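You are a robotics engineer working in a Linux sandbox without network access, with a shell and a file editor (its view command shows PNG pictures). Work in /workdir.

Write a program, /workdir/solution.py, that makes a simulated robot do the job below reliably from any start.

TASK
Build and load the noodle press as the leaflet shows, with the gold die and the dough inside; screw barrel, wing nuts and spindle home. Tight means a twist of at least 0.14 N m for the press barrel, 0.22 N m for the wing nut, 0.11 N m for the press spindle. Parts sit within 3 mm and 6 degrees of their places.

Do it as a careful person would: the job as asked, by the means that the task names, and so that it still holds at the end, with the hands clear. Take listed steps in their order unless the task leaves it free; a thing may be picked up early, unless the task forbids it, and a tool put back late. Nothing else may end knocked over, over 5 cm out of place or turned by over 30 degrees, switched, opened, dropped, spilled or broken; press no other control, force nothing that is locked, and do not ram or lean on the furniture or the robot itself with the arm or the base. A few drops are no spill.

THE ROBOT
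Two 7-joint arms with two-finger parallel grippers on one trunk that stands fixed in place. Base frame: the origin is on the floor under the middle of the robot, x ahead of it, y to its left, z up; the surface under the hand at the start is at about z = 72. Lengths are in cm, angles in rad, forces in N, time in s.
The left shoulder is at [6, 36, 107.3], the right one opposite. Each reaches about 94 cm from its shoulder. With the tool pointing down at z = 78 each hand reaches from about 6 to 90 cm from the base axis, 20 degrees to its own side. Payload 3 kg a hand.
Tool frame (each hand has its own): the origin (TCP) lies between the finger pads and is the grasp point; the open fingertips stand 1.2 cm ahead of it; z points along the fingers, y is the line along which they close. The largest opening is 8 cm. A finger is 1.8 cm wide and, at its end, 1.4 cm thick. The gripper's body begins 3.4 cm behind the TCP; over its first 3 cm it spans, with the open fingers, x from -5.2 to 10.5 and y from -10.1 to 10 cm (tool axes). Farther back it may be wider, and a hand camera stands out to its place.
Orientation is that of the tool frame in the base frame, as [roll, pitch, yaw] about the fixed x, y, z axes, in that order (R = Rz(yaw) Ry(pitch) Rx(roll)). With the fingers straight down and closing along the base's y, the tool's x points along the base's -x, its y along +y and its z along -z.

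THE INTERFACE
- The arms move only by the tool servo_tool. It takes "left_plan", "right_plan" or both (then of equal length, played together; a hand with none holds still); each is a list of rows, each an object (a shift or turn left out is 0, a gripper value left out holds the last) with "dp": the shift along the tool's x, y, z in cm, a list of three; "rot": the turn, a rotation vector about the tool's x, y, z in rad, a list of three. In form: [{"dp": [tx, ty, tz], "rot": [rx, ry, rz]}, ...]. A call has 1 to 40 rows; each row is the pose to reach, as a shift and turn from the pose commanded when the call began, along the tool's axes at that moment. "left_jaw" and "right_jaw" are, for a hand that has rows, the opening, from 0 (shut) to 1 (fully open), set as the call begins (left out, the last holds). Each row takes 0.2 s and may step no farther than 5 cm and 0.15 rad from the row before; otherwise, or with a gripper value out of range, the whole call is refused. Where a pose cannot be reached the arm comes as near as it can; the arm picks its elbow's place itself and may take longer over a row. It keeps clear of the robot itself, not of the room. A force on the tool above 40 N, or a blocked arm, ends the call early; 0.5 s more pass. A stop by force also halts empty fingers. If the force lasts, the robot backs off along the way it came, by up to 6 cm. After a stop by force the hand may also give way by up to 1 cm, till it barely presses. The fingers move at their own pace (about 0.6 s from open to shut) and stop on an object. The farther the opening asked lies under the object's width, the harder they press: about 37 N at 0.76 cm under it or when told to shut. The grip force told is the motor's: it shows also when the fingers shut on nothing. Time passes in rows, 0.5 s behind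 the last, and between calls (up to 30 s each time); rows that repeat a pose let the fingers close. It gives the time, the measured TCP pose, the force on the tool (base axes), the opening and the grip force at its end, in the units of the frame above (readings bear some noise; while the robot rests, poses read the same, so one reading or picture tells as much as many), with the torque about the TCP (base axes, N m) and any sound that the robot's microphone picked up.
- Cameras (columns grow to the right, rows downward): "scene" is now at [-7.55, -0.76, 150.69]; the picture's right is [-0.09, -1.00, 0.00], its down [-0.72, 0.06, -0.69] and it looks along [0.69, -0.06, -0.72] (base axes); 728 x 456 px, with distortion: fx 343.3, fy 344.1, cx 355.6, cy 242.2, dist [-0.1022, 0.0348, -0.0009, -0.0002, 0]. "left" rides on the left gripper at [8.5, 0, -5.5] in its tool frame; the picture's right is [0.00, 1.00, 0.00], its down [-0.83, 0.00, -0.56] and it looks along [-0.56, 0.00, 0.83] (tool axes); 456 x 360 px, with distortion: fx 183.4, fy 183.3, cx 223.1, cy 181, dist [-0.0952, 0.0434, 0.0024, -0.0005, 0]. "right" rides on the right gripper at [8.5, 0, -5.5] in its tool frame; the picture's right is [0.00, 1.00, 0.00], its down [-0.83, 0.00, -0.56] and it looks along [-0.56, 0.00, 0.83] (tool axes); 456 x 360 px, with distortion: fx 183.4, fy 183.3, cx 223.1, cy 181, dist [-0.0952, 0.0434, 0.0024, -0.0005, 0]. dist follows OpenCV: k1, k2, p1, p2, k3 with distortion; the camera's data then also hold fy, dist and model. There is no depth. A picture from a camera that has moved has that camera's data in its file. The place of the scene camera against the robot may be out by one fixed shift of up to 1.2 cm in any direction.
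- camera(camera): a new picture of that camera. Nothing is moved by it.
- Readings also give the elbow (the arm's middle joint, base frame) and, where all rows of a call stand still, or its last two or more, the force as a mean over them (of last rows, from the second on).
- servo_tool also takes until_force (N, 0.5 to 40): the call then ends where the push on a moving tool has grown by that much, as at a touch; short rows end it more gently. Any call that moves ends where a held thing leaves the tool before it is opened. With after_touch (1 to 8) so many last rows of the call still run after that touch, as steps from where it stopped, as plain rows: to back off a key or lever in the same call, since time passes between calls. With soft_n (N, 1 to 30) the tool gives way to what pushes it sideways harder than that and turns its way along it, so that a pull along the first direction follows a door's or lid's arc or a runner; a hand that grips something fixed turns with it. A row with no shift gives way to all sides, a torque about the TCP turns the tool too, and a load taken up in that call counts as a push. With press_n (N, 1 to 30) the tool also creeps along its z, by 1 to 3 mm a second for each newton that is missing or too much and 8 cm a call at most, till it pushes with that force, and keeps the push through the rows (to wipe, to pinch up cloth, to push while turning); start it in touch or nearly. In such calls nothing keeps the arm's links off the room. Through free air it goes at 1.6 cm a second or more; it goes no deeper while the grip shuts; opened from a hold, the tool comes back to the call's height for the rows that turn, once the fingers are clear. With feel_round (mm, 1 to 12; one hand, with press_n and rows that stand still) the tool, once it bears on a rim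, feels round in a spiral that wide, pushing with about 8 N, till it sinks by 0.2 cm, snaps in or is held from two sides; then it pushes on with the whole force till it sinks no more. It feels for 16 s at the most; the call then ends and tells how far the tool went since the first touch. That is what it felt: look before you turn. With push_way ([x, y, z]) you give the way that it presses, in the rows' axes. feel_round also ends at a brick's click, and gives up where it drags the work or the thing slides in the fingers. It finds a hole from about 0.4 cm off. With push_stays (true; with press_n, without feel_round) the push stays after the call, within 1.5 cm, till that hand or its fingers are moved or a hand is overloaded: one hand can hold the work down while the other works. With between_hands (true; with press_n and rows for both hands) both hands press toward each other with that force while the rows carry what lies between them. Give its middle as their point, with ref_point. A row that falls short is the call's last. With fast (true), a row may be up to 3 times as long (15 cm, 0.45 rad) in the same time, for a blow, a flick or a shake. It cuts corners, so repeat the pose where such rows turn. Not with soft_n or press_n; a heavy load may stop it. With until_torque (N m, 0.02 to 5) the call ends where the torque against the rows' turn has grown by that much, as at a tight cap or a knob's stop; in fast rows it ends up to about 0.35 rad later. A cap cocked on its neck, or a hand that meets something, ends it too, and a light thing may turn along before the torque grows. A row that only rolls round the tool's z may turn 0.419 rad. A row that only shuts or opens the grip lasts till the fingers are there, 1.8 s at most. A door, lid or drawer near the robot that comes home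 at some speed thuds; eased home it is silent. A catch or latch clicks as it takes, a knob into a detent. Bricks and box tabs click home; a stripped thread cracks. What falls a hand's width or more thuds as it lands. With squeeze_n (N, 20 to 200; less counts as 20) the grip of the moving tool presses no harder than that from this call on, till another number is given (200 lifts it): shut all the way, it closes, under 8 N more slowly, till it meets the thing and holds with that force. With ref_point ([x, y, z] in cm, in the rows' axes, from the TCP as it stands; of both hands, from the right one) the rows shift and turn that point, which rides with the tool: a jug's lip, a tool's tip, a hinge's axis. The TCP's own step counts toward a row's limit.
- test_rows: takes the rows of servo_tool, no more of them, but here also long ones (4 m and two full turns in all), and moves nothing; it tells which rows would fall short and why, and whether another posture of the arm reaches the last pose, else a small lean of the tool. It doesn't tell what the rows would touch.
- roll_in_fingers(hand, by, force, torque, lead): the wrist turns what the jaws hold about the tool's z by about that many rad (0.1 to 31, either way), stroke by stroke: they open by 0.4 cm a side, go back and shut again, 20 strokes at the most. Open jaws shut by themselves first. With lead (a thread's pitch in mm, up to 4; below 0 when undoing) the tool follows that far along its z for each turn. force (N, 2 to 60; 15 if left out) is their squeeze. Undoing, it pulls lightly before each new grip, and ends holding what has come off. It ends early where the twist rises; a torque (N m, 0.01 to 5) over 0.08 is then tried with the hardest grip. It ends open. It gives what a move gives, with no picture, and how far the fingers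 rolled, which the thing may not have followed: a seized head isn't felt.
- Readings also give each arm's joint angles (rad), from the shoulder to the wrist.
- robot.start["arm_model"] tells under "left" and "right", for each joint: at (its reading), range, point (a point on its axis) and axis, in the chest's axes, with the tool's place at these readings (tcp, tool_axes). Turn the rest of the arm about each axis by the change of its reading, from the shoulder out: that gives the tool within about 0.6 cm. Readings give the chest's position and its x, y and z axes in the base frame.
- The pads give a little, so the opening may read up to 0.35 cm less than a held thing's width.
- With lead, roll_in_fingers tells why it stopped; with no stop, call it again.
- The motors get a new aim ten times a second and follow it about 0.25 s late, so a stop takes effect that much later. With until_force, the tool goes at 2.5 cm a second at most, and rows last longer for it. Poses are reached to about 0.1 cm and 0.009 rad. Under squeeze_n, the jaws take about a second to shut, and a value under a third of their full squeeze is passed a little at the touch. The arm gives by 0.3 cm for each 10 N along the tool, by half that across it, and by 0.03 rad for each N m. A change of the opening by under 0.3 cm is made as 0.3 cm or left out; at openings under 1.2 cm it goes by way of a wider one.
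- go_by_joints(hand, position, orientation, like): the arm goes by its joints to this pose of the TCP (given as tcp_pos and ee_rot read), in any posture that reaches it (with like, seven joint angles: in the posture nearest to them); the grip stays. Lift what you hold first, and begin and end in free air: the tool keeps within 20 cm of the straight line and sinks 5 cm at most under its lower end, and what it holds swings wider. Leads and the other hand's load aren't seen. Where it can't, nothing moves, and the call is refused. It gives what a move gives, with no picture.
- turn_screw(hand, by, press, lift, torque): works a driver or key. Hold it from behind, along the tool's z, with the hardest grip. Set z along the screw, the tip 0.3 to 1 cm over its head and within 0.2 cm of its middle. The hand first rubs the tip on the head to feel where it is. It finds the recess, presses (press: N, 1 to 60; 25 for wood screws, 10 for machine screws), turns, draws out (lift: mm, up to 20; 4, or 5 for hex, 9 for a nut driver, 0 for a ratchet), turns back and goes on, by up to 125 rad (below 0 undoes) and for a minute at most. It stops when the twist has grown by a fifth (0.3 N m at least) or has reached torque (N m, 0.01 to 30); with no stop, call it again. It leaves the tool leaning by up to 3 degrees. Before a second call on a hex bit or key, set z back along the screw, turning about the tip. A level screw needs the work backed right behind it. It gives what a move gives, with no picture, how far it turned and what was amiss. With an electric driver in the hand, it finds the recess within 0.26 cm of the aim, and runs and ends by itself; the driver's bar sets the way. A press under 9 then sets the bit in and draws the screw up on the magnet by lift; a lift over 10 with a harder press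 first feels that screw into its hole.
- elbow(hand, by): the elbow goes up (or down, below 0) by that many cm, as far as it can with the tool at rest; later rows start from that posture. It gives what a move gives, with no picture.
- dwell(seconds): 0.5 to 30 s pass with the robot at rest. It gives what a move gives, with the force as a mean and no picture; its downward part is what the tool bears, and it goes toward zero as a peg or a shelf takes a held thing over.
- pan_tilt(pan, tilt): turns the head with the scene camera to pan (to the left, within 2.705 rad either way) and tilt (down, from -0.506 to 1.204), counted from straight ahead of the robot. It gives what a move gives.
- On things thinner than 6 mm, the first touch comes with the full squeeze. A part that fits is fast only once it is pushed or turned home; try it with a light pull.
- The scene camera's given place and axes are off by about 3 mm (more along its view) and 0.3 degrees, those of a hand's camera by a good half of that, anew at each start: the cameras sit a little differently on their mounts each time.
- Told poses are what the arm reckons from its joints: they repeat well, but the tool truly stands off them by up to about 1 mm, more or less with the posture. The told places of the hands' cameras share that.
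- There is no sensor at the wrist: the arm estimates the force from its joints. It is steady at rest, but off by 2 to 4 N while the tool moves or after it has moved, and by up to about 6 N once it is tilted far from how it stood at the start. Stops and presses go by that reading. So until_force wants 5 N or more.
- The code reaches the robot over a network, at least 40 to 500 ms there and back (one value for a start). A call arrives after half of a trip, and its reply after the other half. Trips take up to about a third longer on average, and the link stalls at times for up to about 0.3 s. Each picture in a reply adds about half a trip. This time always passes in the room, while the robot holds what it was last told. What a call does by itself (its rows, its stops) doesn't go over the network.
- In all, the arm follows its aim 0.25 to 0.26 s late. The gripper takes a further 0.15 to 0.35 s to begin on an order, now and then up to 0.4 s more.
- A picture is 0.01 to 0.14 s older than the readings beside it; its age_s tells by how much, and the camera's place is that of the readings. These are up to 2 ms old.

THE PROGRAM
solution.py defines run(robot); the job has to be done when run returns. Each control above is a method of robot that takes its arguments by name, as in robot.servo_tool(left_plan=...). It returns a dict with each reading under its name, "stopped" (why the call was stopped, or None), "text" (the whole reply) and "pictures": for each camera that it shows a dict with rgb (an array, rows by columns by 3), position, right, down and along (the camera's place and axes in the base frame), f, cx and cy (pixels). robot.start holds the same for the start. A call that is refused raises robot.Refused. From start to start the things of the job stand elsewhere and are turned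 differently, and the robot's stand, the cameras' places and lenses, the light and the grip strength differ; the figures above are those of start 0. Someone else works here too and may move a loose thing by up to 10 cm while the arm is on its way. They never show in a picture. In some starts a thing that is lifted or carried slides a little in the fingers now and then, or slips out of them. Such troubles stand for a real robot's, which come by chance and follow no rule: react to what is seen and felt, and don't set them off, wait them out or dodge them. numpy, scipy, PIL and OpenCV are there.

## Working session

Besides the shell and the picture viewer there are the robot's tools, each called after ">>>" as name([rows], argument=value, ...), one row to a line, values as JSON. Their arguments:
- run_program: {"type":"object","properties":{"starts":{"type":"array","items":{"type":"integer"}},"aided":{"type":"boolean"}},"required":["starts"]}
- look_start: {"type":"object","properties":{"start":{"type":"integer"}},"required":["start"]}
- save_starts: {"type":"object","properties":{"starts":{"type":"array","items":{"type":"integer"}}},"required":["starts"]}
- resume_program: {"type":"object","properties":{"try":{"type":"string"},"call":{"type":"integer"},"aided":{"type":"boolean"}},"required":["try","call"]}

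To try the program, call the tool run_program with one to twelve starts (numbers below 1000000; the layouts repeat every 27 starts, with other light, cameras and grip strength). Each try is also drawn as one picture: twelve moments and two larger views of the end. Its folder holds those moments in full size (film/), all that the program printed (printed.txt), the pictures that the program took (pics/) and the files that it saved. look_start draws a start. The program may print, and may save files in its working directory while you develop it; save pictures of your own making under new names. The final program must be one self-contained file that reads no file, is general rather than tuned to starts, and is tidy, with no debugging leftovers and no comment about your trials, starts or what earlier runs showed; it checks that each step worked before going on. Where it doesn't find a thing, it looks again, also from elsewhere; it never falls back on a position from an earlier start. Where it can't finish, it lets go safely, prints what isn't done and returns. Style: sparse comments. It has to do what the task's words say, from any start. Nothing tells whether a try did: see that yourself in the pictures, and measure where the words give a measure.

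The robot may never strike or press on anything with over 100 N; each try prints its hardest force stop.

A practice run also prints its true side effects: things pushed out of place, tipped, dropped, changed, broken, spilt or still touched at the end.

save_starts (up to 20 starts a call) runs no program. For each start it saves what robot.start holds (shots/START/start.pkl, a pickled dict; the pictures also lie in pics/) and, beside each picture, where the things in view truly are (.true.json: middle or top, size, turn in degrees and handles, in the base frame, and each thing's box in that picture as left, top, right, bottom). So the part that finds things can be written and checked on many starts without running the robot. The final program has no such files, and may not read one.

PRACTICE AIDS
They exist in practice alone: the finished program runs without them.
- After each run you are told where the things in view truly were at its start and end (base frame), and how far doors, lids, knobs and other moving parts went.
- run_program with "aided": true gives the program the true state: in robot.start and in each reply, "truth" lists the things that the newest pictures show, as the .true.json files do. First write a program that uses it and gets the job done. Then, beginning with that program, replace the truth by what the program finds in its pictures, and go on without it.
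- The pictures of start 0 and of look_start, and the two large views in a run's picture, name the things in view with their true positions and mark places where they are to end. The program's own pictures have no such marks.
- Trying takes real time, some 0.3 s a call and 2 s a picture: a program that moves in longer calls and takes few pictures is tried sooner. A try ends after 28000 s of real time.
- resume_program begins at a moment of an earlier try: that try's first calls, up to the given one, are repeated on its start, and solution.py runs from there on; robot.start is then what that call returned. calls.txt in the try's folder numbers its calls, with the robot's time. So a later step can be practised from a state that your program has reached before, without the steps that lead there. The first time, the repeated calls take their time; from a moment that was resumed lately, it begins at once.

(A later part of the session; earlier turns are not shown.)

```bash
cd /workdir && cat src/70_cell.py src/75_handling.py src/80_steps.py
```

```text
# ---------------------------------------------------------------- keeping track of the work place

KIT = ('bridge', 'yoke', 'cup', 'piston', 'die', 'spindle', 'ribbon die', 'barrel', 'dough', 'nut', 'nut')
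LEAST_SCORE = {**dict.fromkeys(('board', 'stand', *KIT), 0.5), 'die': 0.45, 'dough': 0.3, 'spindle': 0.32, 'ribbon die': 0.55}
CAMERA, CAMERA_SLOPE = np.array([8.5, 0, -5.5]), 0.594
LOOKOUTS = {'left': [(59, 20, 0.33), (69, 22, 0.42), (67, 7, 0.42), (59, 2, 0.33)],
            'right': [(59, -19, 0.33), (68, -17, 0.42), (69, -40, 0.42), (59, -42, 0.33)]}


def aimed(eye, yaw, slope):
    """The tool pose that puts the camera at eye, looking along yaw at this slope from the vertical."""
    R = turn(np.multiply.outer(yaw, Z)) @ turn(np.multiply.outer(CAMERA_SLOPE - slope, Y)) @ DOWN
    return pose(eye - R @ CAMERA, R)


def best_fit(thing, steps, views, world, slack, basis=np.eye(3)):
    """The best of the fits that start from where the thing is expected, and from these steps away."""
    starts = [Thing(thing.kind, moved(thing.T, np.kron(np.eye(2), basis) @ step)) for step in np.vstack([np.zeros(6), *steps])]
    fits = [fit(start, views, world, slack, basis=basis) for start in starts]
    return max(fits, key=lambda f: f.share + 0.03 * (f is fits[0]))


class Cell:
    def __init__(self, robot):
        self.robot, self.reply = robot, robot.start
        self.hands = {name: Hand(self, name) for name in SIDES}
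        self.fixed, self.built, self.loose = [], [], []
        self.stand = self.home = None

    def obstacles(self, *without):
        return [t for t in (*self.fixed, self.stand, *self.built, *self.loose) if t and t not in without]

    def make_way(self, hand):
        for other in self.hands.values():
            if other is not hand and not other.parked:
                other.park()

    def seated(self, kind):
        return next(t for t in self.built if t.kind == kind)

    def missing(self):
        kinds = list(KIT)
        for thing in self.built + self.loose:
            kinds.remove(thing.kind)
        return kinds

    def overview(self):
        views = []
        for hand in sorted(self.hands.values(), key=lambda h: (h.parked, h.name)):
            taken = []
            for x, y, slope in LOOKOUTS[hand.name]:
                hand.go(aimed(np.array([x, y, 105]), 0, slope), 8)
                taken.append(hand.look())
            if not hand.lens.calibrated:
                calibrate(taken)
            views += taken
        return views

    def survey(self):
        """Finds the stand and all loose parts anew."""
        views = self.overview()
        if not self.stand:
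            board, score = find('board', views, [])
            if score < LEAST_SCORE['board']:
                raise Trouble('the board was not found')
            fixed = furnishings(board)
            stand, score = find('stand', views, fixed)
            if score < LEAST_SCORE['stand']:
                raise Trouble('the stand was not found')
            self.fixed, self.stand, self.home = fixed + find_leaflet(views, [*fixed, stand]), stand, stand.p.copy()
        self.loose = []
        for kind in self.missing():
            thing, score = find(kind, views, self.obstacles())
            note('survey', kind, score, thing)
            if score >= LEAST_SCORE[kind]:
                self.loose.append(thing)
        for kind in self.missing():
            self.search_closely(kind, views)

    def search_closely(self, kind, views):
        for spot in spots(kind, views, clue_maps(kind, views, self.obstacles()), None, 0):
            spot = spot + (floor_height(spot[None], self.obstacles())[0] + 1.5) * Z
            thing, score = find(kind, self.look_at(spot, 2), self.obstacles(), spot)
            note('closely', kind, score, thing)
            if score >= LEAST_SCORE[kind]:
                self.loose.append(thing)
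                return

    def look_at(self, point, count=1, hands=SIDES, through=()):
        """Views of a point from near by, each from another side."""
        yaw, slope, far = (a.ravel() for a in np.meshgrid(np.arange(24) * np.pi / 12, (0.2, 0.4, 0.6, 0.8), (15, 19, 24)))
        eyes = point - far[:, None] * (np.sin(slope)[:, None] * level(yaw) - np.cos(slope)[:, None] * Z)
        T, cost, views = aimed(eyes, yaw, slope), 0.6 * far + 5 * np.abs(slope - 0.5), []
        for thing in self.obstacles(*through):
            local = carry(inv(thing.T), np.vstack([point, eyes]))
            cost += 10 * np.any([solid.hides(local[1:], local[0], 0.8) for solid in thing.shape.solids], 0)
        for _ in range(count):
            costs = {hand: cost + 3 * strain(hand.name, T, 8.0, self.obstacles()) + 4 * hand.parked
                     + np.abs(posture(hand.name, T)[1] - hand.roll) for hand in map(self.hands.get, hands)}
            hand = min(costs, key=lambda h: costs[h].min())
            best = costs[hand].argmin()
            if np.isfinite(costs[hand][best]):
                hand.go(T[best], 8)
                views.append(hand.look())
                cost += 2 * (7 - norm(eyes - eyes[best])).clip(0)
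        return views

    def locate(self, part, views, within):
        known = self.obstacles(part)
        if part.p[2] < 78 and not (part.kind == 'spindle' and part.up[2] > 0.9):
            return find(part.kind, views, known, part.p, within + 3 * (part.kind in BARS))
        result = best_fit(part, np.outer([-0.35, 0.35], np.eye(6)[5]), views, known, [0.3, 0.3, 0.3, 0.03, 0.03, 0.2])
        return result.thing, result.share

    def inspect(self, part, grasp):
        """Looks at the part from above the grasp and corrects its pose. False if it is not where it was."""
        hand, least, views = self.hands[grasp.hand], LEAST_SCORE[part.kind], []
        for rise, opening in ((11, 8), (5, grasp.opening)):
            hand.go(shifted(grasp.T, rise * Z), opening)
            views.append(hand.look())
            thing, score = self.locate(part, views[-1:], 2.5)
            note('look', part.kind, score, thing)
            if score < least:
                thing, score = self.locate(part, views[-1:], 12)
                note('wide', part.kind, score, thing)
            if score >= least and norm(thing.p - part.p) > 1.5:
                part.T = thing.T
                return False
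        thing, score = self.locate(part, views, 2.5)
        note('both', part.kind, score, thing)
        if score < least:
            self.survey()
            return False
        part.T = thing.T
        return True

    def follow_stand(self, views, world, slack=0.25):
        """Corrects the pose of the stand, and with it that of the parts on it."""
        result = fit(self.stand, views, [t for t in world if t is not self.stand], [slack, slack, 0.06, 0, 0, slack / 10],
                     (1.2 * slack, 0.6 * slack, 0.15, 0.06, 0.0))
        note('stand', 'stand', result.share, result.thing, result.sight)
        motion = shifted(result.thing.T, (self.stand.p - result.thing.p) * Z) @ inv(self.stand.T)
        for thing in (self.stand, *self.built):
            thing.T = motion @ thing.T
        return result.share

    def follow_load(self, hand, view):
        """Corrects how the part sits in the fingers."""
        slides = [sign * step for sign in (-1, 1) for step in np.diag([0.6, 0, 0.6, 0, 0.15, 0])[[0, 2, 4]]]
        result = best_fit(hand.held, slides, [view], [], [0.25, 0.04, 0.1, 0.005, 0.03, 0.05], hand.T[:3, :3])
        note('held', hand.load.kind, result.share, result.thing, result.sight, (inv(hand.T) @ result.thing.T - hand.load.T)[:3, 3])
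        hand.load.T = inv(hand.T) @ result.thing.T


# ---------------------------------------------------------------- taking and putting down

DOUGH_GRIP = 2.47
LIGHT_GRIP, FULL_GRIP = 20, 200


def adapted(move, before, part):
    """The move for the part as it really lies, or None if it has to be planned again."""
    axis = 2 if part.kind in ROUND else slice(0, 3)
    choices = before @ spin(np.array([0, np.pi]))
    before = min(choices, key=lambda T: np.abs(T[:3, axis] - part.T[:3, axis]).max())
    if move.grasp.cost > 9 or np.abs(before[:3, axis] - part.T[:3, axis]).max() > 0.06 or norm(before[:3, 3] - part.p) > 0.5:
        return None
    change = rotvec(part.T @ inv(before)) * Z if part.kind not in ROUND else swing(before[:3, 2], part.T[:3, 2]) * Z
    return move._replace(grasp=move.grasp._replace(T=pose(part.p, turn(change)) @ pose(-before[:3, 3]) @ move.grasp.T))


def take(cell, part, plan):
    """Plans a move, checks it from near by and lifts the part. Returns the move, or None if nothing was lifted."""
    move = plan()
    for attempt in range(4):
        if move is None:
            clear_way(cell, part)
            return None
        before, seen_from = part.T, move.grasp
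        if not cell.inspect(part, seen_from):
            return None
        move = adapted(move, before, part) or plan()
        if move and (attempt or move.grasp.hand == seen_from.hand):
            note('move', part.kind, move.cost, part, move.grasp.hand, move.grasp.hold, move.place is not None and move.place[:3, 3])
            grip(cell, part, move.grasp)
            return move


def grip(cell, part, grasp):
    hand = cell.hands[grasp.hand]
    hand.go(shifted(grasp.T, 5 * Z), grasp.opening)
    on_floor = tip_room(grasp.T, (grasp.opening, grasp.hold.width), cell.obstacles()) < 0.15
    for force in (6, 9):
        hand.touch_down(shifted(grasp.T, -0.3 * on_floor * Z), force, 0.4)
        if hand.p[2] < grasp.T[2, 3] + 0.4:
            break
    else:
        raise Trouble(f'the fingers did not get down beside the {part.kind}')
    if part.kind == 'dough':
        hand.set_jaw(DOUGH_GRIP, 4, squeeze_n=LIGHT_GRIP)
    else:
        hand.set_jaw(0, 3, squeeze_n=LIGHT_GRIP if part.kind == 'cup' else FULL_GRIP)
    note('grip', part.kind, hand.opening, None, hand.reading('grasp_force'), hand.p - grasp.T[:3, 3])
    if abs(hand.opening - grasp.hold.width) > 0.6 or hand.reading('grasp_force') < 1:
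        hand.set_jaw(max(grasp.opening, hand.opening + 0.5))
        raise Trouble(f'the fingers did not close on the {part.kind} as planned')
    in_hand = inv(hand.T) @ grasp.T @ grasp.in_hand
    in_hand[1, 3] = grasp.in_hand[1, 3]
    hand.load, hand.grasp = Thing(part.kind, in_hand), grasp
    cell.loose.remove(part)
    hand.line(shifted(hand.T, 4.5 * Z), 1.5)
    hand.check_hold()


def release(hand, opening, rise):
    """Lets go, withdraws upward and returns the part as it was left."""
    part = hand.held
    hand.set_jaw(opening, 3)
    hand.load = None
    hand.line(shifted(hand.T, rise * Z), 2.5)
    return part


def put_down(cell, hand, place):
    kind, resting = hand.load.kind, place @ hand.grasp.in_hand
    if kind == 'spindle' and resting[2, 2] > 0.9:
        return stand_in_block(cell, hand, resting)
    hand.go(shifted(place, 2 * Z))
    hand.touch_down(shifted(place, (0 if kind == 'dough' else -0.3) * Z), 5.5, 0.25)
    part = laid_flat(release(hand, hand.grasp.opening, 5), cell.obstacles())
    part.T[2, 3] -= footing(part, cell.obstacles())[0] * (kind in BARS)
    cell.loose.append(part)
    return part


def stand_in_block(cell, hand, resting):
    block = next(t for t in cell.fixed if t.kind == 'block')
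    hand.go(shifted(resting @ inv(hand.load.T), 5 * Z))
    view = hand.look()
    cell.follow_load(hand, view)
    result = fit(block, [view], [*cell.obstacles(block), hand.held], [0.2, 0.2, 0.06, 0, 0, 0.01])
    note('block', 'block', result.share, result.thing, result.sight)
    block.T[:2, 3] = result.thing.p[:2]
    lower(hand, upright_at(hand.held, block.p + 3.15 * Z), 2.75, 1.7, 0.0)
    part = release(hand, hand.grasp.opening, 5)
    cell.loose.append(Thing('spindle', upright_at(part, block.p + 3.15 * Z)))
    return cell.loose[-1]


def upright_at(part, p):
    return pose(p, turn(swing(part.T[:3, 2], Z)) @ part.T[:3, :3])


def lower(hand, seat, rim, entered, deepest):
    """Lowers the held part toward its seat, trying round about where it catches. The heights are above the seat."""
    offsets = [np.zeros(3), *(0.14 * level(np.arange(6) * np.pi / 3)), *(0.28 * level(np.arange(10) * np.pi / 5))]
    for offset in offsets:
        goal = shifted(seat @ inv(hand.load.T), offset)
        hand.settle(shifted(goal, (rim + 0.4) * Z))
        hand.touch_down(shifted(goal, deepest * Z), 6, 0.2 if rim < 4 else 0.35)
        hand.check_hold()
        rim = hand.held.p[2] - seat[2, 3]
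        note('lower', hand.load.kind, rim, hand.held, offset, hand.reading('contact_force'))
        if rim < entered:
            return
        hand.line(shifted(hand.T, 0.4 * Z))
    raise Trouble(f'the {hand.load.kind} did not go into its place')


def bring(cell, kind, stud):
    """Gets a part into a hand, held so that it can be seated."""
    part = None
    for _ in range(8):
        targets = seats(kind, cell.stand, stud)
        if part not in cell.loose:
            part = nearest_loose(cell, kind, targets[0, :3, 3])
        hands = seating_hands(kind, targets, cell.obstacles(part))
        move = take(cell, part, lambda: plan_step(part, cell.obstacles(part), hands, targets))
        if move and move.place is None:
            return cell.hands[move.grasp.hand]
        if move:
            part = put_down(cell, cell.hands[move.grasp.hand], move.place)
    raise Trouble(f'the {kind} could not be taken the right way')


def nearest_loose(cell, kind, point):
    if not any(t.kind == kind for t in cell.loose):
        cell.survey()
    if not any(t.kind == kind for t in cell.loose):
        raise Trouble(f'the {kind} was not found')
    return min((t for t in cell.loose if t.kind == kind), key=lambda t: norm(t.p - point))


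def shift_stand(cell, move):
    hand = cell.hands[move.grasp.hand]
    hand.go(shifted(move.grasp.T, 6 * Z), move.grasp.opening)
    cell.follow_stand([hand.look()], cell.obstacles())
    start = cell.stand.T @ inv(move.grasp.in_hand)
    hand.settle(shifted(start, 5 * Z), 0.1)
    if hand.touch_down(start, 9, 0.5) and hand.p[2] > start[2, 3] + 0.5:
        raise Trouble('the fingers did not get down beside the post')
    hand.set_jaw(0, 3, squeeze_n=FULL_GRIP)
    hand.line(shifted(start, 1.2 * Z), 0.4)
    hand.line(shifted(move.place, 1.2 * Z), 0.5)
    hand.line(shifted(hand.T, (start[2, 3] - hand.p[2]) * Z), 0.3)
    note('shift', 'stand', hand.opening, None, hand.reading('contact_force'), hand.p - move.place[:3, 3])
    cell.stand.T = move.place @ move.grasp.in_hand
    hand.set_jaw(move.grasp.opening + 1, 3)
    hand.line(shifted(hand.T, 6 * Z), 2)
    cell.follow_stand(cell.look_at(cell.stand.p + 6 * Z, 2, [hand.name]), cell.obstacles(), 1.5)


def clear_way(cell, part):
    raise Trouble(f'there is no way to take the {part.kind}')


# ---------------------------------------------------------------- the steps of the leaflet

# above the seat: where the part first meets the press, under which it counts as in, and how deep it is led
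Descent = namedtuple('Descent', 'onto rim entered deepest')
DESCENTS = {
    'cup': Descent(None, 0.4, 0.6, -0.3), 'bridge': Descent(None, 11.7, 0.6, -0.3), 'die': Descent('bridge', 0.6, 0.5, 0.1),
    'barrel': Descent('bridge', 1.1, 0.9, 0.2), 'dough': Descent('barrel', 4.8, 4.0, 3.6),
    'piston': Descent('barrel', 1.6, 0.9, 0.25), 'yoke': Descent(None, 2.7, 0.5, -0.3), 'nut': Descent(None, 1.5, 1.1, 0.4),
    'spindle': Descent('yoke', 1.5, 1.3, 0.0)}


def sweep(hand, p, opening, world):
    """The widest range of yaws in which the hand can turn about the vertical through p, from its anticlockwise end."""
    side = SIDES[hand.name]
    yaws = np.sort(np.arctan2(p[1] + 36 * side, p[0] - 6) - side * np.linspace(*ROLL_RANGE, 108))[::-1]
    cost = strain(hand.name, tool(p, yaws), opening, world)
    runs = [list(run) for free, run in itertools.groupby(range(len(yaws)), lambda i: cost[i] < cost.min() + 14) if free]
    if not runs:
        raise Trouble('the hand cannot turn over the press')
    longest = max(runs, key=len)
    return yaws[longest[0]], yaws[longest[-1]]


def choose_seat(cell, hand, stud):
    kind = hand.load.kind
    targets = seats(kind, cell.stand, stud)
    T = targets @ inv(hand.load.T)
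    cost = seat_strain(hand.name, hand.load.T, hand.grasp.hold.width, targets, cell.obstacles())
    roll = posture(hand.name, T)[1]
    if kind in ('nut', 'spindle'):
        cost += 3 * SIDES[hand.name] * roll
    else:
        cost += 0.5 * np.abs(roll - hand.roll)
    if not np.isfinite(cost.min()):
        raise Trouble(f'the {kind} cannot be brought to its place')
    return cost.argmin()


def seat(cell, hand, stud):
    """Carries the held part over its place, measures both there and lowers it. Returns the pose of the seat."""
    kind, choice = hand.load.kind, choose_seat(cell, hand, stud)
    descent = DESCENTS[kind]

    def target():
        T = seats(kind, cell.stand, stud)[choice]
        return pose([*cell.seated(descent.onto).p[:2], T[2, 3]], T[:3, :3]) if descent.onto else T

    for rise in (3.0, 0.8):
        hand.go(shifted(target() @ inv(hand.load.T), (descent.rim + rise) * Z))
        view = hand.look()
        cell.follow_load(hand, view)
        cell.follow_stand([view], [*cell.obstacles(), hand.held])
    lower(hand, target(), *descent[1:])
    return target()


def twirl(hand, angle, pace, jaw=None, at=None, **options):
    """Turns the hand clockwise about its own axis, once the fingers have moved and it stands at the point."""
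    waits = 3 * (jaw is not None or at is not None)
    angles = np.r_[np.zeros(waits), np.linspace(0, angle, int(np.ceil(abs(angle) / pace)) + 1)[1:]]
    shift = np.zeros(3) if at is None else carry(inv(hand.T), at[None])[0]
    return hand.send([shift] * len(angles), np.outer(angles, Z), jaw, **options)


def centre_over(hand, point, yaw, opening):
    twirl(hand, hand.yaw - yaw, 0.4, opening, point)
    hand.settle(tool(point, yaw), 0.06)


def screw_barrel(cell, hand, barrel):
    centre = barrel.p + 2.9 * Z
    first, last = sweep(hand, centre, 5.2, cell.obstacles(barrel))
    note('sweep', 'barrel', first, None, last)
    for stroke in range(int(32 / (first - last))):
        centre_over(hand, centre, first, 5.2)
        hand.set_jaw(0, 3, squeeze_n=LIGHT_GRIP)
        twirl(hand, first - last, 0.2)
        note('stroke', 'barrel', stroke, None, hand.twist, hand.opening, hand.reading('contact_force'))
        if hand.twist > 0.2:
            break
    for _ in range(3):
        twirl(hand, 0.04, 0.1)
        note('more', 'barrel', hand.twist, None)


def screw_nut(cell, hand, nut):
    first, last = sweep(hand, nut.p + 0.3 * Z, 4.7, cell.obstacles(nut))
    note('sweep', 'nut', first, None, last, hand.yaw)
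    centre_over(hand, np.r_[nut.p[:2], hand.p[2]], hand.yaw, 4.7)
    hand.set_jaw(0, 3, squeeze_n=LIGHT_GRIP)
    twirl(hand, hand.yaw - last - (first - 1.22 - last) % np.pi, 0.4, press_n=4)
    for stroke in range(16):
        centre = nut.p + max(0.3, 0.85 - 0.06 * stroke) * Z
        twirl(hand, hand.yaw - first, 0.4, 4.7, centre)
        stopped = twirl(hand, np.pi, 0.4, 1.9, centre, until_torque=0.8)
        note('stroke', 'nut', stroke, None, hand.twist, hand.opening, hand.reading('grasp_force'), stopped)
        if stopped or hand.reading('grasp_force') > 5 or hand.twist > 0.25:
            break
    hand.set_jaw(0, 3)
    for _ in range(8):
        twirl(hand, 0.06, 0.1)
        note('more', 'nut', hand.twist, None, hand.opening)
        if hand.twist > 0.35:
            break


def screw_spindle(cell, hand, spindle):
    pass


SCREWS = {'barrel': screw_barrel, 'nut': screw_nut, 'spindle': screw_spindle}
STEPS = [('cup', 0), ('bridge', 0), ('die', 0), ('barrel', 0), ('dough', 0), ('piston', 0), ('yoke', 0),
         ('nut', POST), ('nut', -POST), ('spindle', 0)]


def install(cell, kind, stud):
    hand = bring(cell, kind, stud)
    part = Thing(kind, seat(cell, hand, stud))
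    opening = min(hand.grasp.hold.width + 0.9, hand.grasp.hold.opening)
    hand.load = None
    cell.built.append(part)
    if kind in SCREWS:
        SCREWS[kind](cell, hand, part)
    hand.set_jaw(opening, 3)
    hand.line(shifted(hand.T, 5 * Z), 2.5)
    view = hand.look()
    note('seated', kind, 0, part)
    hand.line(shifted(hand.T, 5 * Z), 2.5, 8)
    view = hand.look()
    note('seated', kind, 0, part)


def recover(cell):
    for hand in cell.hands.values():
        hand.load = None
        if not hand.parked:
            hand.line(shifted(hand.T, 5 * Z), 2.5)
    cell.survey()


def prepare(cell):
    for _ in range(3):
        move = plan_shift(cell.stand, cell.home, cell.obstacles()) if stand_strain(cell.stand) > 3 else None
        if move is None:
            break
        shift_stand(cell, move)


def run(robot):
    cell = Cell(robot)
    cell.survey()
    prepare(cell)
    for kind, stud in STEPS:
        for attempt in range(2):
            try:
                install(cell, kind, stud)
                break
            except Trouble as trouble:
                print(f'{kind}: {trouble}')
                if attempt:
                    return
                recover(cell)
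```

```bash
cd /workdir && for f in tmp/dev.py tmp/mkdev.sh tmp/resume.py tmp/truthcell.py tmp/x.py tmp/dl.py tmp/lib.py tmp/data.py tmp/plantest.py tmp/shifttest.py; do echo "#### $f"; cat $f; done; ls runs | tail -20; ls
```

```text
#### tmp/dev.py


# ---- development only
import pickle, time, traceback
NAMES={'press bridge':'bridge','round-hole die':'die','ribbon die':'ribbon die','noodle cup':'cup','noodle dough roll':'dough','piston':'piston','press yoke':'yoke','press barrel':'barrel','wing nut':'nut','press spindle':'spindle','press stand':'stand','noodle press kit board':'board'}
_print=print
_LOG=open('log.txt','w')
def log(*a): _print(*a,file=_LOG,flush=True)
def print(*a): log('!!',*a); _print(*a)
DEV=dict(log=[],truth=[],cell=None,calls=0)
np.set_printoptions(precision=2,suppress=True,linewidth=200)
def tl(r):
    T=r.get('truth') or []
    return T['things'] if isinstance(T,dict) else T
class Spy:
    def __init__(s,robot): s._r=robot; s.start=robot.start
    def __getattr__(s,n):
        f=getattr(s._r,n)
        def g(**k):
            DEV['calls']+=1
            r=f(**k)
            if n=='camera': DEV['last']=r
            elif r.get('stopped') and 'as much as was asked' not in r['stopped']: log('   > stop:',r['stopped'][:200])
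            elif 'out of reach' in r.get('text',''): log('   >',[x[:200] for x in r['text'].split('\n') if 'out of reach' in x])
            if 'heard' in r.get('text',''): log('   >',[x[:100] for x in r['text'].split('\n') if 'heard' in x])
            return r
        return g
_look=Hand.look
def look(s):
    v=_look(s); L=tl(DEV['last']); p=dict(v.picture); p['png']=cv2.imencode('.png',p.pop('rgb'))[1]
    for t in L:
        DEV['truth']=[o for o in DEV['truth'] if o['name']!=t['name'] or (t['name']=='wing nut' and any(o is q for q in L))]+[t]
    DEV['log'].append(dict(hand=s.name,pic=p,truth=L,T=s.T,opening=s.opening,call=DEV['calls'],notes=[],lens=s.lens.__dict__,
        world=[(t.kind,t.T.copy()) for t in s.cell.obstacles()],load=s.load and (s.load.kind,s.load.T.copy())))
    return v
Hand.look=look
def note(tag,kind,value,thing=None,*more):
    out='%4d #%d v%d %s %s %.2f'%(DEV['cell'].reply['time'],DEV['calls'],len(DEV['log'])-1,tag,kind,value)
    if thing is not None:
        out+=' %s t%.0f'%(thing.p,np.degrees(np.arccos(np.clip(thing.T[2,2],-1,1))))
        if kind in BARS+('stand',): out+=' y%.1f'%np.degrees(heading(thing.T))
        T=[t for t in DEV['truth'] if NAMES.get(t['name'])==kind]
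        if T and tag not in('lower','move'):
            t=min(T,key=lambda t:norm(thing.p-t['centre'])); e=thing.p-t['centre']
            out+=' ERR %s t%d'%(e[:2] if kind=='stand' else e,t.get('tilt',-1))+(' y%d'%t.get('yaw',0) if kind in BARS+('stand',) else '')
        if DEV['log']: DEV['log'][-1]['notes'].append((tag,kind,thing.T.copy()))
    log(out,*[('%.2f'%m if isinstance(m,float) else 'hold%s'%((m.anchor,m.width,m.use),) if isinstance(m,Hold) else m) for m in more])
_init=Cell.__init__
def init(s,robot): _init(s,robot); DEV['cell']=s
Cell.__init__=init
_run=run
def run(robot):
    try: _run(Spy(robot))
    except Exception: print(traceback.format_exc()[-1500:])
    pickle.dump(DEV['log'],open('log.pkl','wb'))
_install=install
def install(cell,kind,stud):
    pack=lambda L:[(t.kind,t.T.copy()) for t in L]
    DEV.setdefault('states',{})[DEV['calls']]=dict(step=(kind,stud),fixed=pack(cell.fixed),built=pack(cell.built),loose=pack(cell.loose),stand=cell.stand.T.copy(),home=cell.home,
        hands={n:(h.parked,dict(h.lens.__dict__)) for n,h in cell.hands.items()})
    pickle.dump(DEV['states'],open('states.pkl','wb'))
    log('== %s at call %d'%(kind,DEV['calls']))
    return _install(cell,kind,stud)
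#### tmp/mkdev.sh
cd /workdir; cat src/[0-8]*.py tmp/dev.py $1 > solution.py; python3 -m pyflakes solution.py 2>/dev/null; python3 -c "import ast;ast.parse(open('solution.py').read())"
#### tmp/resume.py
# usage: resume.py run_dir call [extra.py]  -> solution.py that goes on from that state
import sys,pickle,base64,subprocess
st=pickle.load(open(f'/workdir/runs/{sys.argv[1]}/states.pkl','rb'))[int(sys.argv[2])]
subprocess.run(['bash','/workdir/tmp/mkdev.sh']+sys.argv[3:])
open('/workdir/solution.py','a').write(f'''
import base64
_st=pickle.loads(base64.b64decode({base64.b64encode(pickle.dumps(st))!r}))
DEV['calls']={sys.argv[2]}
def _resume(cell):
    un=lambda L:[Thing(*t) for t in L]
    cell.fixed,cell.built,cell.loose,cell.stand,cell.home=un(_st['fixed']),un(_st['built']),un(_st['loose']),Thing('stand',_st['stand']),_st['home']
    for n,(p,l) in _st['hands'].items(): cell.hands[n].parked=p; cell.hands[n].lens.__dict__.update(l)
    Cell.survey=_survey
_survey=Cell.survey; Cell.survey=_resume; prepare=lambda cell:None
STEPS=STEPS[STEPS.index(_st['step']):]
''')
#### tmp/truthcell.py
def from_truth(L,y0=None):
    st=[t for t in L if t['name']=='noodle press kit board']
    y0=st[0]['centre'][1] if st else -3.0 if y0 is None else y0
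    q=spin(-np.pi/2)[:3,:3]
    W=[Thing('board',pose([73,y0,72.6],q)),Thing('rails',pose([78,y0+21.5,72.6],q)),Thing('block',pose([82.5,y0-26,72.6],q))]
    if not any(t['name']=='press stand' for t in L): W.append(Thing('stand',pose([77.5,y0,72.6],q)))
    for t in L:
        if 'leaflet' in t['name']: W.append(Thing('leaflet',pose([*t['centre'][:2],72],turn(Z*np.radians(t['yaw'])))@pose([0,-9.65,0])))
        k=NAMES.get(t['name'])
        if k in (None,'board') or 'yaw' not in t: continue
        c=np.array(t['centre'],float); yaw=np.radians(t['yaw']); tl=np.radians(t['tilt'])
        if k in (None,'board'): continue
        R=turn(Z*yaw)
        if k=='stand': c[2]=72.6
        elif t['tilt']>45:
            R=R@turn(X*tl)
            if k=='nut' and t['tilt']==90 and t['foot_top_z'][1]-t['foot_top_z'][0]>2.5: R=R@turn(Z*0.35)
        elif t['tilt']>0:
            if k in('yoke','bridge'): R=R@turn(Y*tl) if t['tilt']<10 or k=='bridge' and 0 else R@turn(X*tl)
            else:
                d=np.array([(c[0]-73)/15,(c[1]-y0)/32]); o=np.zeros(3); i=np.abs(d).argmax(); o[i]=np.sign(d[i])
                R=turn(np.cross(Z,o)*tl)@R
        W.append(Thing(k,pose(c,R)))
    return W

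def truth_cell(robot):
    cell=Cell(robot); L=list(tl(robot.start))
    for n,h in cell.hands.items():
        calibrate([View(robot.start['pictures'][n],h.T,h.opening,h.lens)])
    W=from_truth(L); DEV['truth']=L
    cell.fixed=[t for t in W if t.kind in FIXED[:4]]; cell.stand=[t for t in W if t.kind=='stand'][0]; cell.home=cell.stand.p.copy()
    cell.loose=[t for t in W if t.kind not in FIXED]
    return cell
#### tmp/x.py
def from_truth(L,y0=None):
    st=[t for t in L if t['name']=='noodle press kit board']
    y0=st[0]['centre'][1] if st else -3.0 if y0 is None else y0
    q=spin(-np.pi/2)[:3,:3]
    W=[Thing('board',pose([73,y0,72.6],q)),Thing('rails',pose([78,y0+21.5,72.6],q)),Thing('block',pose([82.5,y0-26,72.6],q))]
    if not any(t['name']=='press stand' for t in L): W.append(Thing('stand',pose([77.5,y0,72.6],q)))
    for t in L:
        if 'leaflet' in t['name']: W.append(Thing('leaflet',pose([*t['centre'][:2],72],turn(Z*np.radians(t['yaw'])))@pose([0,-9.65,0])))
        k=NAMES.get(t['name'])
        if k in (None,'board') or 'yaw' not in t: continue
        c=np.array(t['centre'],float); yaw=np.radians(t['yaw']); tl=np.radians(t['tilt'])
        if k in (None,'board'): continue
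        R=turn(Z*yaw)
        if k=='stand': c[2]=72.6
        elif t['tilt']>45:
            R=R@turn(X*tl)
            if k=='nut' and t['tilt']==90 and t['foot_top_z'][1]-t['foot_top_z'][0]>2.5: R=R@turn(Z*0.35)
        elif t['tilt']>0:
            if k in('yoke','bridge'): R=R@turn(Y*tl) if t['tilt']<10 or k=='bridge' and 0 else R@turn(X*tl)
            else:
                d=np.array([(c[0]-73)/15,(c[1]-y0)/32]); o=np.zeros(3); i=np.abs(d).argmax(); o[i]=np.sign(d[i])
                R=turn(np.cross(Z,o)*tl)@R
        W.append(Thing(k,pose(c,R)))
    return W

def truth_cell(robot):
    cell=Cell(robot); L=list(tl(robot.start))
    for n,h in cell.hands.items():
        calibrate([View(robot.start['pictures'][n],h.T,h.opening,h.lens)])
    W=from_truth(L); DEV['truth']=L
    cell.fixed=[t for t in W if t.kind in FIXED[:4]]; cell.stand=[t for t in W if t.kind=='stand'][0]; cell.home=cell.stand.p.copy()
    cell.loose=[t for t in W if t.kind not in FIXED]
    return cell
def _run(robot):
    cell=truth_cell(robot)
    k=int(abs(cell.reply['right_tcp_pos'][0])*100)%6
    for f in (dough_test,die_test,spindle_test):
        try: f(cell,k)
        except Trouble as e:
            print(f.__name__,e)
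            for h in cell.hands.values():
                if not h.parked: h.load=None; h.line(shifted(h.T,6*Z),jaw=6)
def first(cell,kind): return [t for t in cell.loose if t.kind==kind][0]
def dough_test(cell,k):
    part=first(cell,'dough'); g=any_grasps(part,cell.obstacles(part))[0]; cell.inspect(part,g); g=any_grasps(part,cell.obstacles(part))[0]
    h=cell.hands[g.hand]; h.go(shifted(g.T,5*Z),g.opening); h.touch_down(g.T,8,.4)
    stop=[1,1.5,2,3,4,5][k]; step=[.06,.05][k%2]
    h.set_jaw(3.6,2,squeeze_n=20 if k%2 else 200)
    for w in np.arange(3.05,2.4,-step):
        h.set_jaw(w+0.4,2); o=h.opening; h.set_jaw(w,3); a=(h.opening,h.reading('grasp_force')); h.set_jaw(None,1)
        log('dough cmd %.2f from %.2f ->'%(w,o),a,h.opening,h.reading('grasp_force'))
        if h.reading('grasp_force')>=stop: break
    print('dough k',k,'stop',stop,'end',h.opening,h.reading('grasp_force'))
    h.look(); T=h.T
    for d in ([0,0,4],[-4,0,16],[-4,12,16],[0,0,4]):
        h.line(shifted(T,np.array(d)),4); h.look(); note('carry','dough',h.opening,Thing('dough',h.T@inv(T)@part.T),h.reading('grasp_force'))
    h.line(shifted(T,0.1*Z),1); h.set_jaw(5); h.line(shifted(T,5*Z)); h.look()
def die_test(cell,k):
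    part=first(cell,'die')
    for rise,sq in [(1.05,200),(1.05,20),(0.95,200),(0.95,20),(1.15,20)]:
        STANDING_HOLDS['die']=[Hold(None,(0,0,0),rise,3.6,5.2,'seat')]
        global FULL_GRIP; FULL_GRIP=sq
        g=any_grasps(part,cell.obstacles(part))[0]; h=cell.hands[g.hand]; h.go(shifted(g.T,5*Z),g.opening)
        part.T=find('die',[h.look()],cell.obstacles(part),part.p)[0].T; g=grasps(part,cell.obstacles(part),[g.hand])[0]
        try:
            grip(cell,part,g); h.line(shifted(h.T,4*Z)); h.look(); note('die','die',rise,h.held,sq,h.opening); h.check_hold()
            h.line(shifted(g.T,0.1*Z),2)
        except Trouble as e: print('die',rise,sq,e)
        h.load=None; h.set_jaw(5.2); h.line(shifted(g.T,5*Z))
        if part not in cell.loose: cell.loose.append(part)
    FULL_GRIP=200
def spindle_test(cell,k):
    h=bring(cell,'spindle',0); h.look(); note('end','spindle',h.opening,h.held)
#### tmp/dl.py
exec(open('/workdir/tmp/data.py').read())
np.set_printoptions(precision=2,suppress=True,linewidth=200)
def dload(d):
    L=pickle.load(open(f'/workdir/runs/{d}/log.pkl','rb')); V=[]
    for e in L:
        e['pic']['rgb']=cv2.imdecode(e['pic']['png'],1); lens=Lens(); lens.__dict__.update(e['lens'])
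        V.append(View(e['pic'],e['T'],e['opening'],lens)); e['W']=[Thing(*t) for t in e['world']]
    return L,V
def show(d,idx,cols=3,scale=1.0):
    L,V=dload(d); sheet([cv2.resize(V[i].picture['rgb'][::-1,::-1],None,fx=scale,fy=scale,interpolation=cv2.INTER_CUBIC) for i in idx],cols)
#### tmp/lib.py
import glob,json,sys,pickle
for _f in sorted(glob.glob('/workdir/src/[0-8]*.py')):
    exec(compile(open(_f).read(),_f,'exec'))
NAMES={'press bridge':'bridge','round-hole die':'die','ribbon die':'ribbon die','noodle cup':'cup','noodle dough roll':'dough','piston':'piston','press yoke':'yoke','press barrel':'barrel','wing nut':'nut','press spindle':'spindle','press stand':'stand','noodle press kit board':'board'}
def truth_of(s):
    out=[]
    for f in glob.glob(f'/workdir/shots/{s}/pics/000_*.true.json'):
        T=json.load(open(f)); T=T['things'] if isinstance(T,dict) else T
        for t in T:
            if t['name'] in NAMES and not any(o['name']==t['name'] and np.allclose(o['centre'],t['centre'],atol=0.3) for o in out): out.append(t)
    return out
def from_truth(L,y0=None):
    st=[t for t in L if t['name']=='noodle press kit board']
    y0=st[0]['centre'][1] if st else -3.0 if y0 is None else y0
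    q=spin(-np.pi/2)[:3,:3]
    W=[Thing('board',pose([73,y0,72.6],q)),Thing('rails',pose([78,y0+21.5,72.6],q)),Thing('block',pose([82.5,y0-26,72.6],q))]
    if not any(t['name']=='press stand' for t in L): W.append(Thing('stand',pose([77.5,y0,72.6],q)))
    for t in L:
        if 'leaflet' in t['name']: W.append(Thing('leaflet',pose([*t['centre'][:2],72],turn(Z*np.radians(t['yaw'])))@pose([0,-9.65,0])))
        k=NAMES.get(t['name'])
        if k in (None,'board') or 'yaw' not in t: continue
        c=np.array(t['centre'],float); yaw=np.radians(t['yaw']); tl=np.radians(t['tilt'])
        if k in (None,'board'): continue
        R=turn(Z*yaw)
        if k=='stand': c[2]=72.6
        elif t['tilt']>45:
            R=R@turn(X*tl)
            if k=='nut' and t['tilt']==90 and t['foot_top_z'][1]-t['foot_top_z'][0]>2.5: R=R@turn(Z*0.35)
        elif t['tilt']>0:
            if k in('yoke','bridge'): R=R@turn(Y*tl) if t['tilt']<10 or k=='bridge' and 0 else R@turn(X*tl)
            else:
                d=np.array([(c[0]-73)/15,(c[1]-y0)/32]); o=np.zeros(3); i=np.abs(d).argmax(); o[i]=np.sign(d[i])
                R=turn(np.cross(Z,o)*tl)@R
        W.append(Thing(k,pose(c,R)))
    return W
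#### tmp/data.py
exec(open('/workdir/tmp/lib.py').read())
def load(start,run='032'):
    L=pickle.load(open(f'/workdir/runs/{run}_start{start}/log.pkl','rb'))
    for e in L: e['pic']['rgb']=cv2.imdecode(e['pic']['png'],1)
    return L
def all_truth(L):
    seen=[]
    for e in L:
        for t in e['truth']:
            if (t['name'] in NAMES or 'leaflet' in t['name']) and not any(o['name']==t['name'] and (t['name']!='wing nut' or np.allclose(o['centre'],t['centre'],atol=1)) for o in seen): seen.append(t)
    return seen
def sheet(ims,cols,path='/workdir/tmp/v.png'):
    h=max(i.shape[0] for i in ims); w=max(i.shape[1] for i in ims)
    rows=-(-len(ims)//cols); S=np.zeros((rows*h,cols*w,3),np.uint8)
    for k,i in enumerate(ims): S[k//cols*h:k//cols*h+i.shape[0],k%cols*w:k%cols*w+i.shape[1]]=i
    cv2.imwrite(path,S[...,::-1])

def views_of(L):
    lens={h:Lens() for h in SIDES}
    V=[View(e['pic'],e['T'],e['opening'],lens[e['hand']]) for e in L]
    for h in SIDES: calibrate([v for v in V[:8] if v.lens is lens[h]])
    return V,lens
def crop(v,things,centre=None,half=None,size=300,draw=True,col=(255,0,255),world=None):
    t=things[0]
    c=v.project((t.p if centre is None else centre)[None])[0]
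    if half is None: half=np.abs(v.project(carry(t.T,t.shape.corners))-c).max()*1.25+3
    k=size/2/half
    M=np.array([[-k,0,size/2+k*c[0]],[0,-k,size/2+k*c[1]]])
    im=cv2.warpAffine(v.picture['rgb'],M,(size,size),flags=cv2.INTER_CUBIC)
    if draw:
      for t in things:
        i=v.outline(t); P=carry(t.T,t.shape.points[i])
        if world is not None: P=P[v.sees(P,[w for w in world if w is not t]+v.fingers)]
        uv=v.project(P)@M[:,:2].T+M[:,2]
        for q in uv: cv2.circle(im,(int(q[0]*16),int(q[1]*16)),14,col,-1,cv2.LINE_AA,4)
    return im
#### tmp/plantest.py
import sys; sys.path.insert(0,'/workdir/tmp')
from lib import *
import time
def fmt(T): return '(%.0f,%.0f t%.0f)'%(T[0,3],T[1,3],np.degrees(np.arccos(np.clip(-T[2,2],-1,1))))
def settle(part,mv,W):
    T=mv.place@mv.grasp.in_hand
    if T[2,2]>0.7:
        T[:3,:3]=turn(swing(T[:3,2],Z))@T[:3,:3]
    if part.kind=='spindle' and T[2,2]>0.7: T[2,3]=73.9+0.0+2
    else: T[2,3]+=72.6-carry(T,part.shape.corners)[:,2].min()
    part.T=T
for s in (map(int,sys.argv[1:]) if sys.argv[1:] else range(27)):
    W=from_truth(truth_of(s)); stand=[t for t in W if t.kind=='stand'][0]
    t0=time.time(); out=[]
    nuts=sorted([t for t in W if t.kind=='nut'],key=lambda t:t.p[1])
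    for kind in ('cup','bridge','die','barrel','dough','piston','yoke','nut','nut','spindle'):
        stud=0
        if kind=='nut':
            if not nuts: continue
            stud=POST if len(nuts)==2 else -POST; part=nuts.pop(0)
        else:
            part=[t for t in W if t.kind==kind]
            if not part: out.append(kind+' MISSING'); continue
            part=part[0]
        tg=seats(kind,stand,stud); others=[t for t in W if t is not part]
        hands=seating_hands(kind,tg,[t for t in others if not(kind in('dough','piston') and t.kind in('dough',))])
        o=kind+'['+''.join(h[0] for h in hands)+']'
        for k in range(4):
            mv=plan_step(part,others,hands,tg)
            if mv is None: o+=' NONE'+fmt(part.T); break
            if mv.place is None: o+=' '+mv.grasp.hand[0].upper()+'%.0f'%mv.cost; break
            o+=' '+mv.grasp.hand[0]+fmt(mv.grasp.T)+fmt(mv.place)+'%.0f'%mv.cost
            settle(part,mv,W)
        part.T=tg[0]; out.append(o)
    print(s,'y0',stand.p[1],'%.0fs'%(time.time()-t0),' | '.join(out),flush=True)
#### tmp/shifttest.py
import sys; sys.path.insert(0,'/workdir/tmp')
from lib import *
import time
for s in (map(int,sys.argv[1:])):
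    W=from_truth(truth_of(s)); stand=[t for t in W if t.kind=='stand'][0]; home=stand.p.copy()
    for part in [t for t in W if t.kind not in FIXED+('bridge','ribbon die') and t.p[0]>80 and abs(t.p[1]-stand.p[1])<20]+[None]:
        for k in range(3):
            t0=time.time()
            if part:
                g=any_grasps(part,[t for t in W if t is not part]); c=g[0].cost if g else 99
                if c<16: print(s,part.kind,part.p.round(0),'ok %.0f'%c); break
            else:
                c=stand_strain(stand)
                if c<3: break
            mv=plan_shift(stand,home,W,part)
            if mv is None: print(s,part and part.kind,'no shift, cost %.0f'%c); break
            stand.T=mv.place@mv.grasp.in_hand
            print(s,part and (part.kind,part.p.round(0)),'cost %.0f'%c,'shift',mv.grasp.hand,mv.grasp.T[:2,3].round(0),(mv.place-mv.grasp.T)[:2,3].round(1),'-> %.0f'%mv.cost,'off',(stand.p-home)[:2].round(1),'%.1fs'%(time.time()-t0))
        if part: W.remove(part)
032_start30
032_start31
032_start32
032_start33
032_start34
032_start35
032_start36
032_start37
032_start38
033_start14
033_start17
033_start6
034_start1
034_start14
034_start16
034_start17
034_start18
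034_start22
034_start6
034_start9
pics
runs
shots
solution.py
src
start0
tmp
```

```bash
cd /workdir && cat runs/033_start6/log.txt | cut -c1-170; grep -l roll_in_fingers runs/*/calls.txt; ls runs | head -60 | tr '\n' ' '
```

```text
runs/025_start43/calls.txt
003_start0 004_start0 005_start0 006_start16 007_start16 008_start16 009_start16 010_start16 011_start16 012_start16 013_start43 014_start43 015_start43 016_start43 017_start43 018_start43 019_start43 020_start43 021_start43 022_start43 023_start43 024_start43 025_start43 026_start0 026_start1 026_start2 026_start3 026_start4 026_start5 026_start6 026_start7 027_start43 028_start43 029_start0 029_start1 029_start2 029_start3 030_start27 030_start28 030_start29 030_start30 031_start27 031_start28 031_start29 031_start30 032_start27 032_start28 032_start29 032_start30 032_start31 032_start32 032_start33 032_start34 032_start35 032_start36 032_start37 032_start38 033_start14 033_start17 033_start6 cat: runs/033_start6/log.txt: No such file or directory
```

```bash
cd /workdir && sed -n 1,140p runs/033_start6/calls.txt | cut -c1-110
```

```text
1 2.1 s servo_tool
2 4.1 s servo_tool
3 4.4 s camera
4 6.2 s servo_tool
5 6.5 s camera
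6 8.5 s servo_tool
7 8.8 s camera
8 10.6 s servo_tool
9 11.0 s camera
10 14.8 s servo_tool
11 17.8 s servo_tool
12 18.1 s camera
13 19.9 s servo_tool
14 20.2 s camera
15 22.6 s servo_tool
16 22.9 s camera
17 24.7 s servo_tool
18 25.0 s camera
19 56.9 s servo_tool
20 57.2 s camera
21 59.4 s servo_tool
22 59.7 s camera
23 61.9 s servo_tool
24 65.3 s servo_tool
25 67.8 s servo_tool
26 69.2 s servo_tool
27 73.8 s servo_tool
28 74.2 s camera
29 75.6 s servo_tool
30 75.9 s camera
31 77.2 s servo_tool
32 78.2 s servo_tool
33 80.1 s servo_tool
34 82.1 s servo_tool
35 83.3 s servo_tool
36 83.6 s camera
37 85.5 s servo_tool
38 85.9 s camera
39 91.1 s servo_tool
40 95.3 s servo_tool
41 95.6 s camera
42 98.2 s servo_tool
43 98.5 s camera
44 101.6 s servo_tool
45 105.0 s servo_tool
46 106.7 s servo_tool
47 108.1 s servo_tool
48 111.3 s servo_tool
49 111.6 s camera
50 113.1 s servo_tool
51 113.4 s camera
52 114.7 s servo_tool
53 115.7 s servo_tool
54 116.7 s servo_tool
55 117.8 s servo_tool
56 120.9 s servo_tool
57 121.9 s servo_tool
58 123.0 s servo_tool
59 124.0 s servo_tool
60 125.0 s servo_tool
61 126.0 s servo_tool
62 127.5 s servo_tool
63 128.5 s servo_tool
64 129.5 s servo_tool
65 130.5 s servo_tool
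66 131.5 s servo_tool
67 133.1 s servo_tool
68 134.1 s servo_tool
69 135.2 s servo_tool
70 136.2 s servo_tool
71 137.2 s servo_tool
72 138.2 s servo_tool
73 144.6 s servo_tool
74 146.5 s servo_tool
75 147.7 s servo_tool
76 148.0 s camera
77 149.4 s servo_tool
78 149.7 s camera
79 155.1 s servo_tool
80 160.6 s servo_tool
81 161.0 s camera
82 163.0 s servo_tool
83 163.3 s camera
84 165.1 s servo_tool
85 168.5 s servo_tool
86 170.4 s servo_tool
87 171.8 s servo_tool
88 175.8 s servo_tool
89 176.2 s camera
90 177.8 s servo_tool
91 178.1 s camera
92 179.4 s servo_tool
93 181.3 s servo_tool
94 182.9 s servo_tool
95 184.2 s servo_tool
96 184.6 s camera
97 186.0 s servo_tool
98 186.3 s camera
99 189.5 s servo_tool
100 189.8 s camera
101 192.2 s servo_tool
102 192.6 s camera
103 194.9 s servo_tool
104 198.3 s servo_tool
105 200.4 s servo_tool
106 201.8 s servo_tool
107 205.4 s servo_tool
108 205.8 s camera
109 207.2 s servo_tool
110 207.5 s camera
111 208.8 s servo_tool
112 211.0 s servo_tool
113 214.6 s servo_tool
114 215.6 s servo_tool
115 216.6 s servo_tool
116 219.2 s servo_tool
117 222.4 s servo_tool
118 225.1 s servo_tool
119 226.2 s servo_tool
120 227.2 s servo_tool
121 230.0 s servo_tool
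122 233.2 s servo_tool
123 236.5 s servo_tool
124 237.5 s servo_tool
125 238.5 s servo_tool
126 241.3 s servo_tool
127 244.7 s servo_tool
128 247.6 s servo_tool
129 248.6 s servo_tool
130 249.6 s servo_tool
131 252.2 s servo_tool
132 255.5 s servo_tool
133 258.3 s servo_tool
134 259.3 s servo_tool
135 261.9 s servo_tool
136 265.2 s servo_tool
137 268.0 s servo_tool
138 269.0 s servo_tool
139 270.0 s servo_tool
140 273.1 s servo_tool
```

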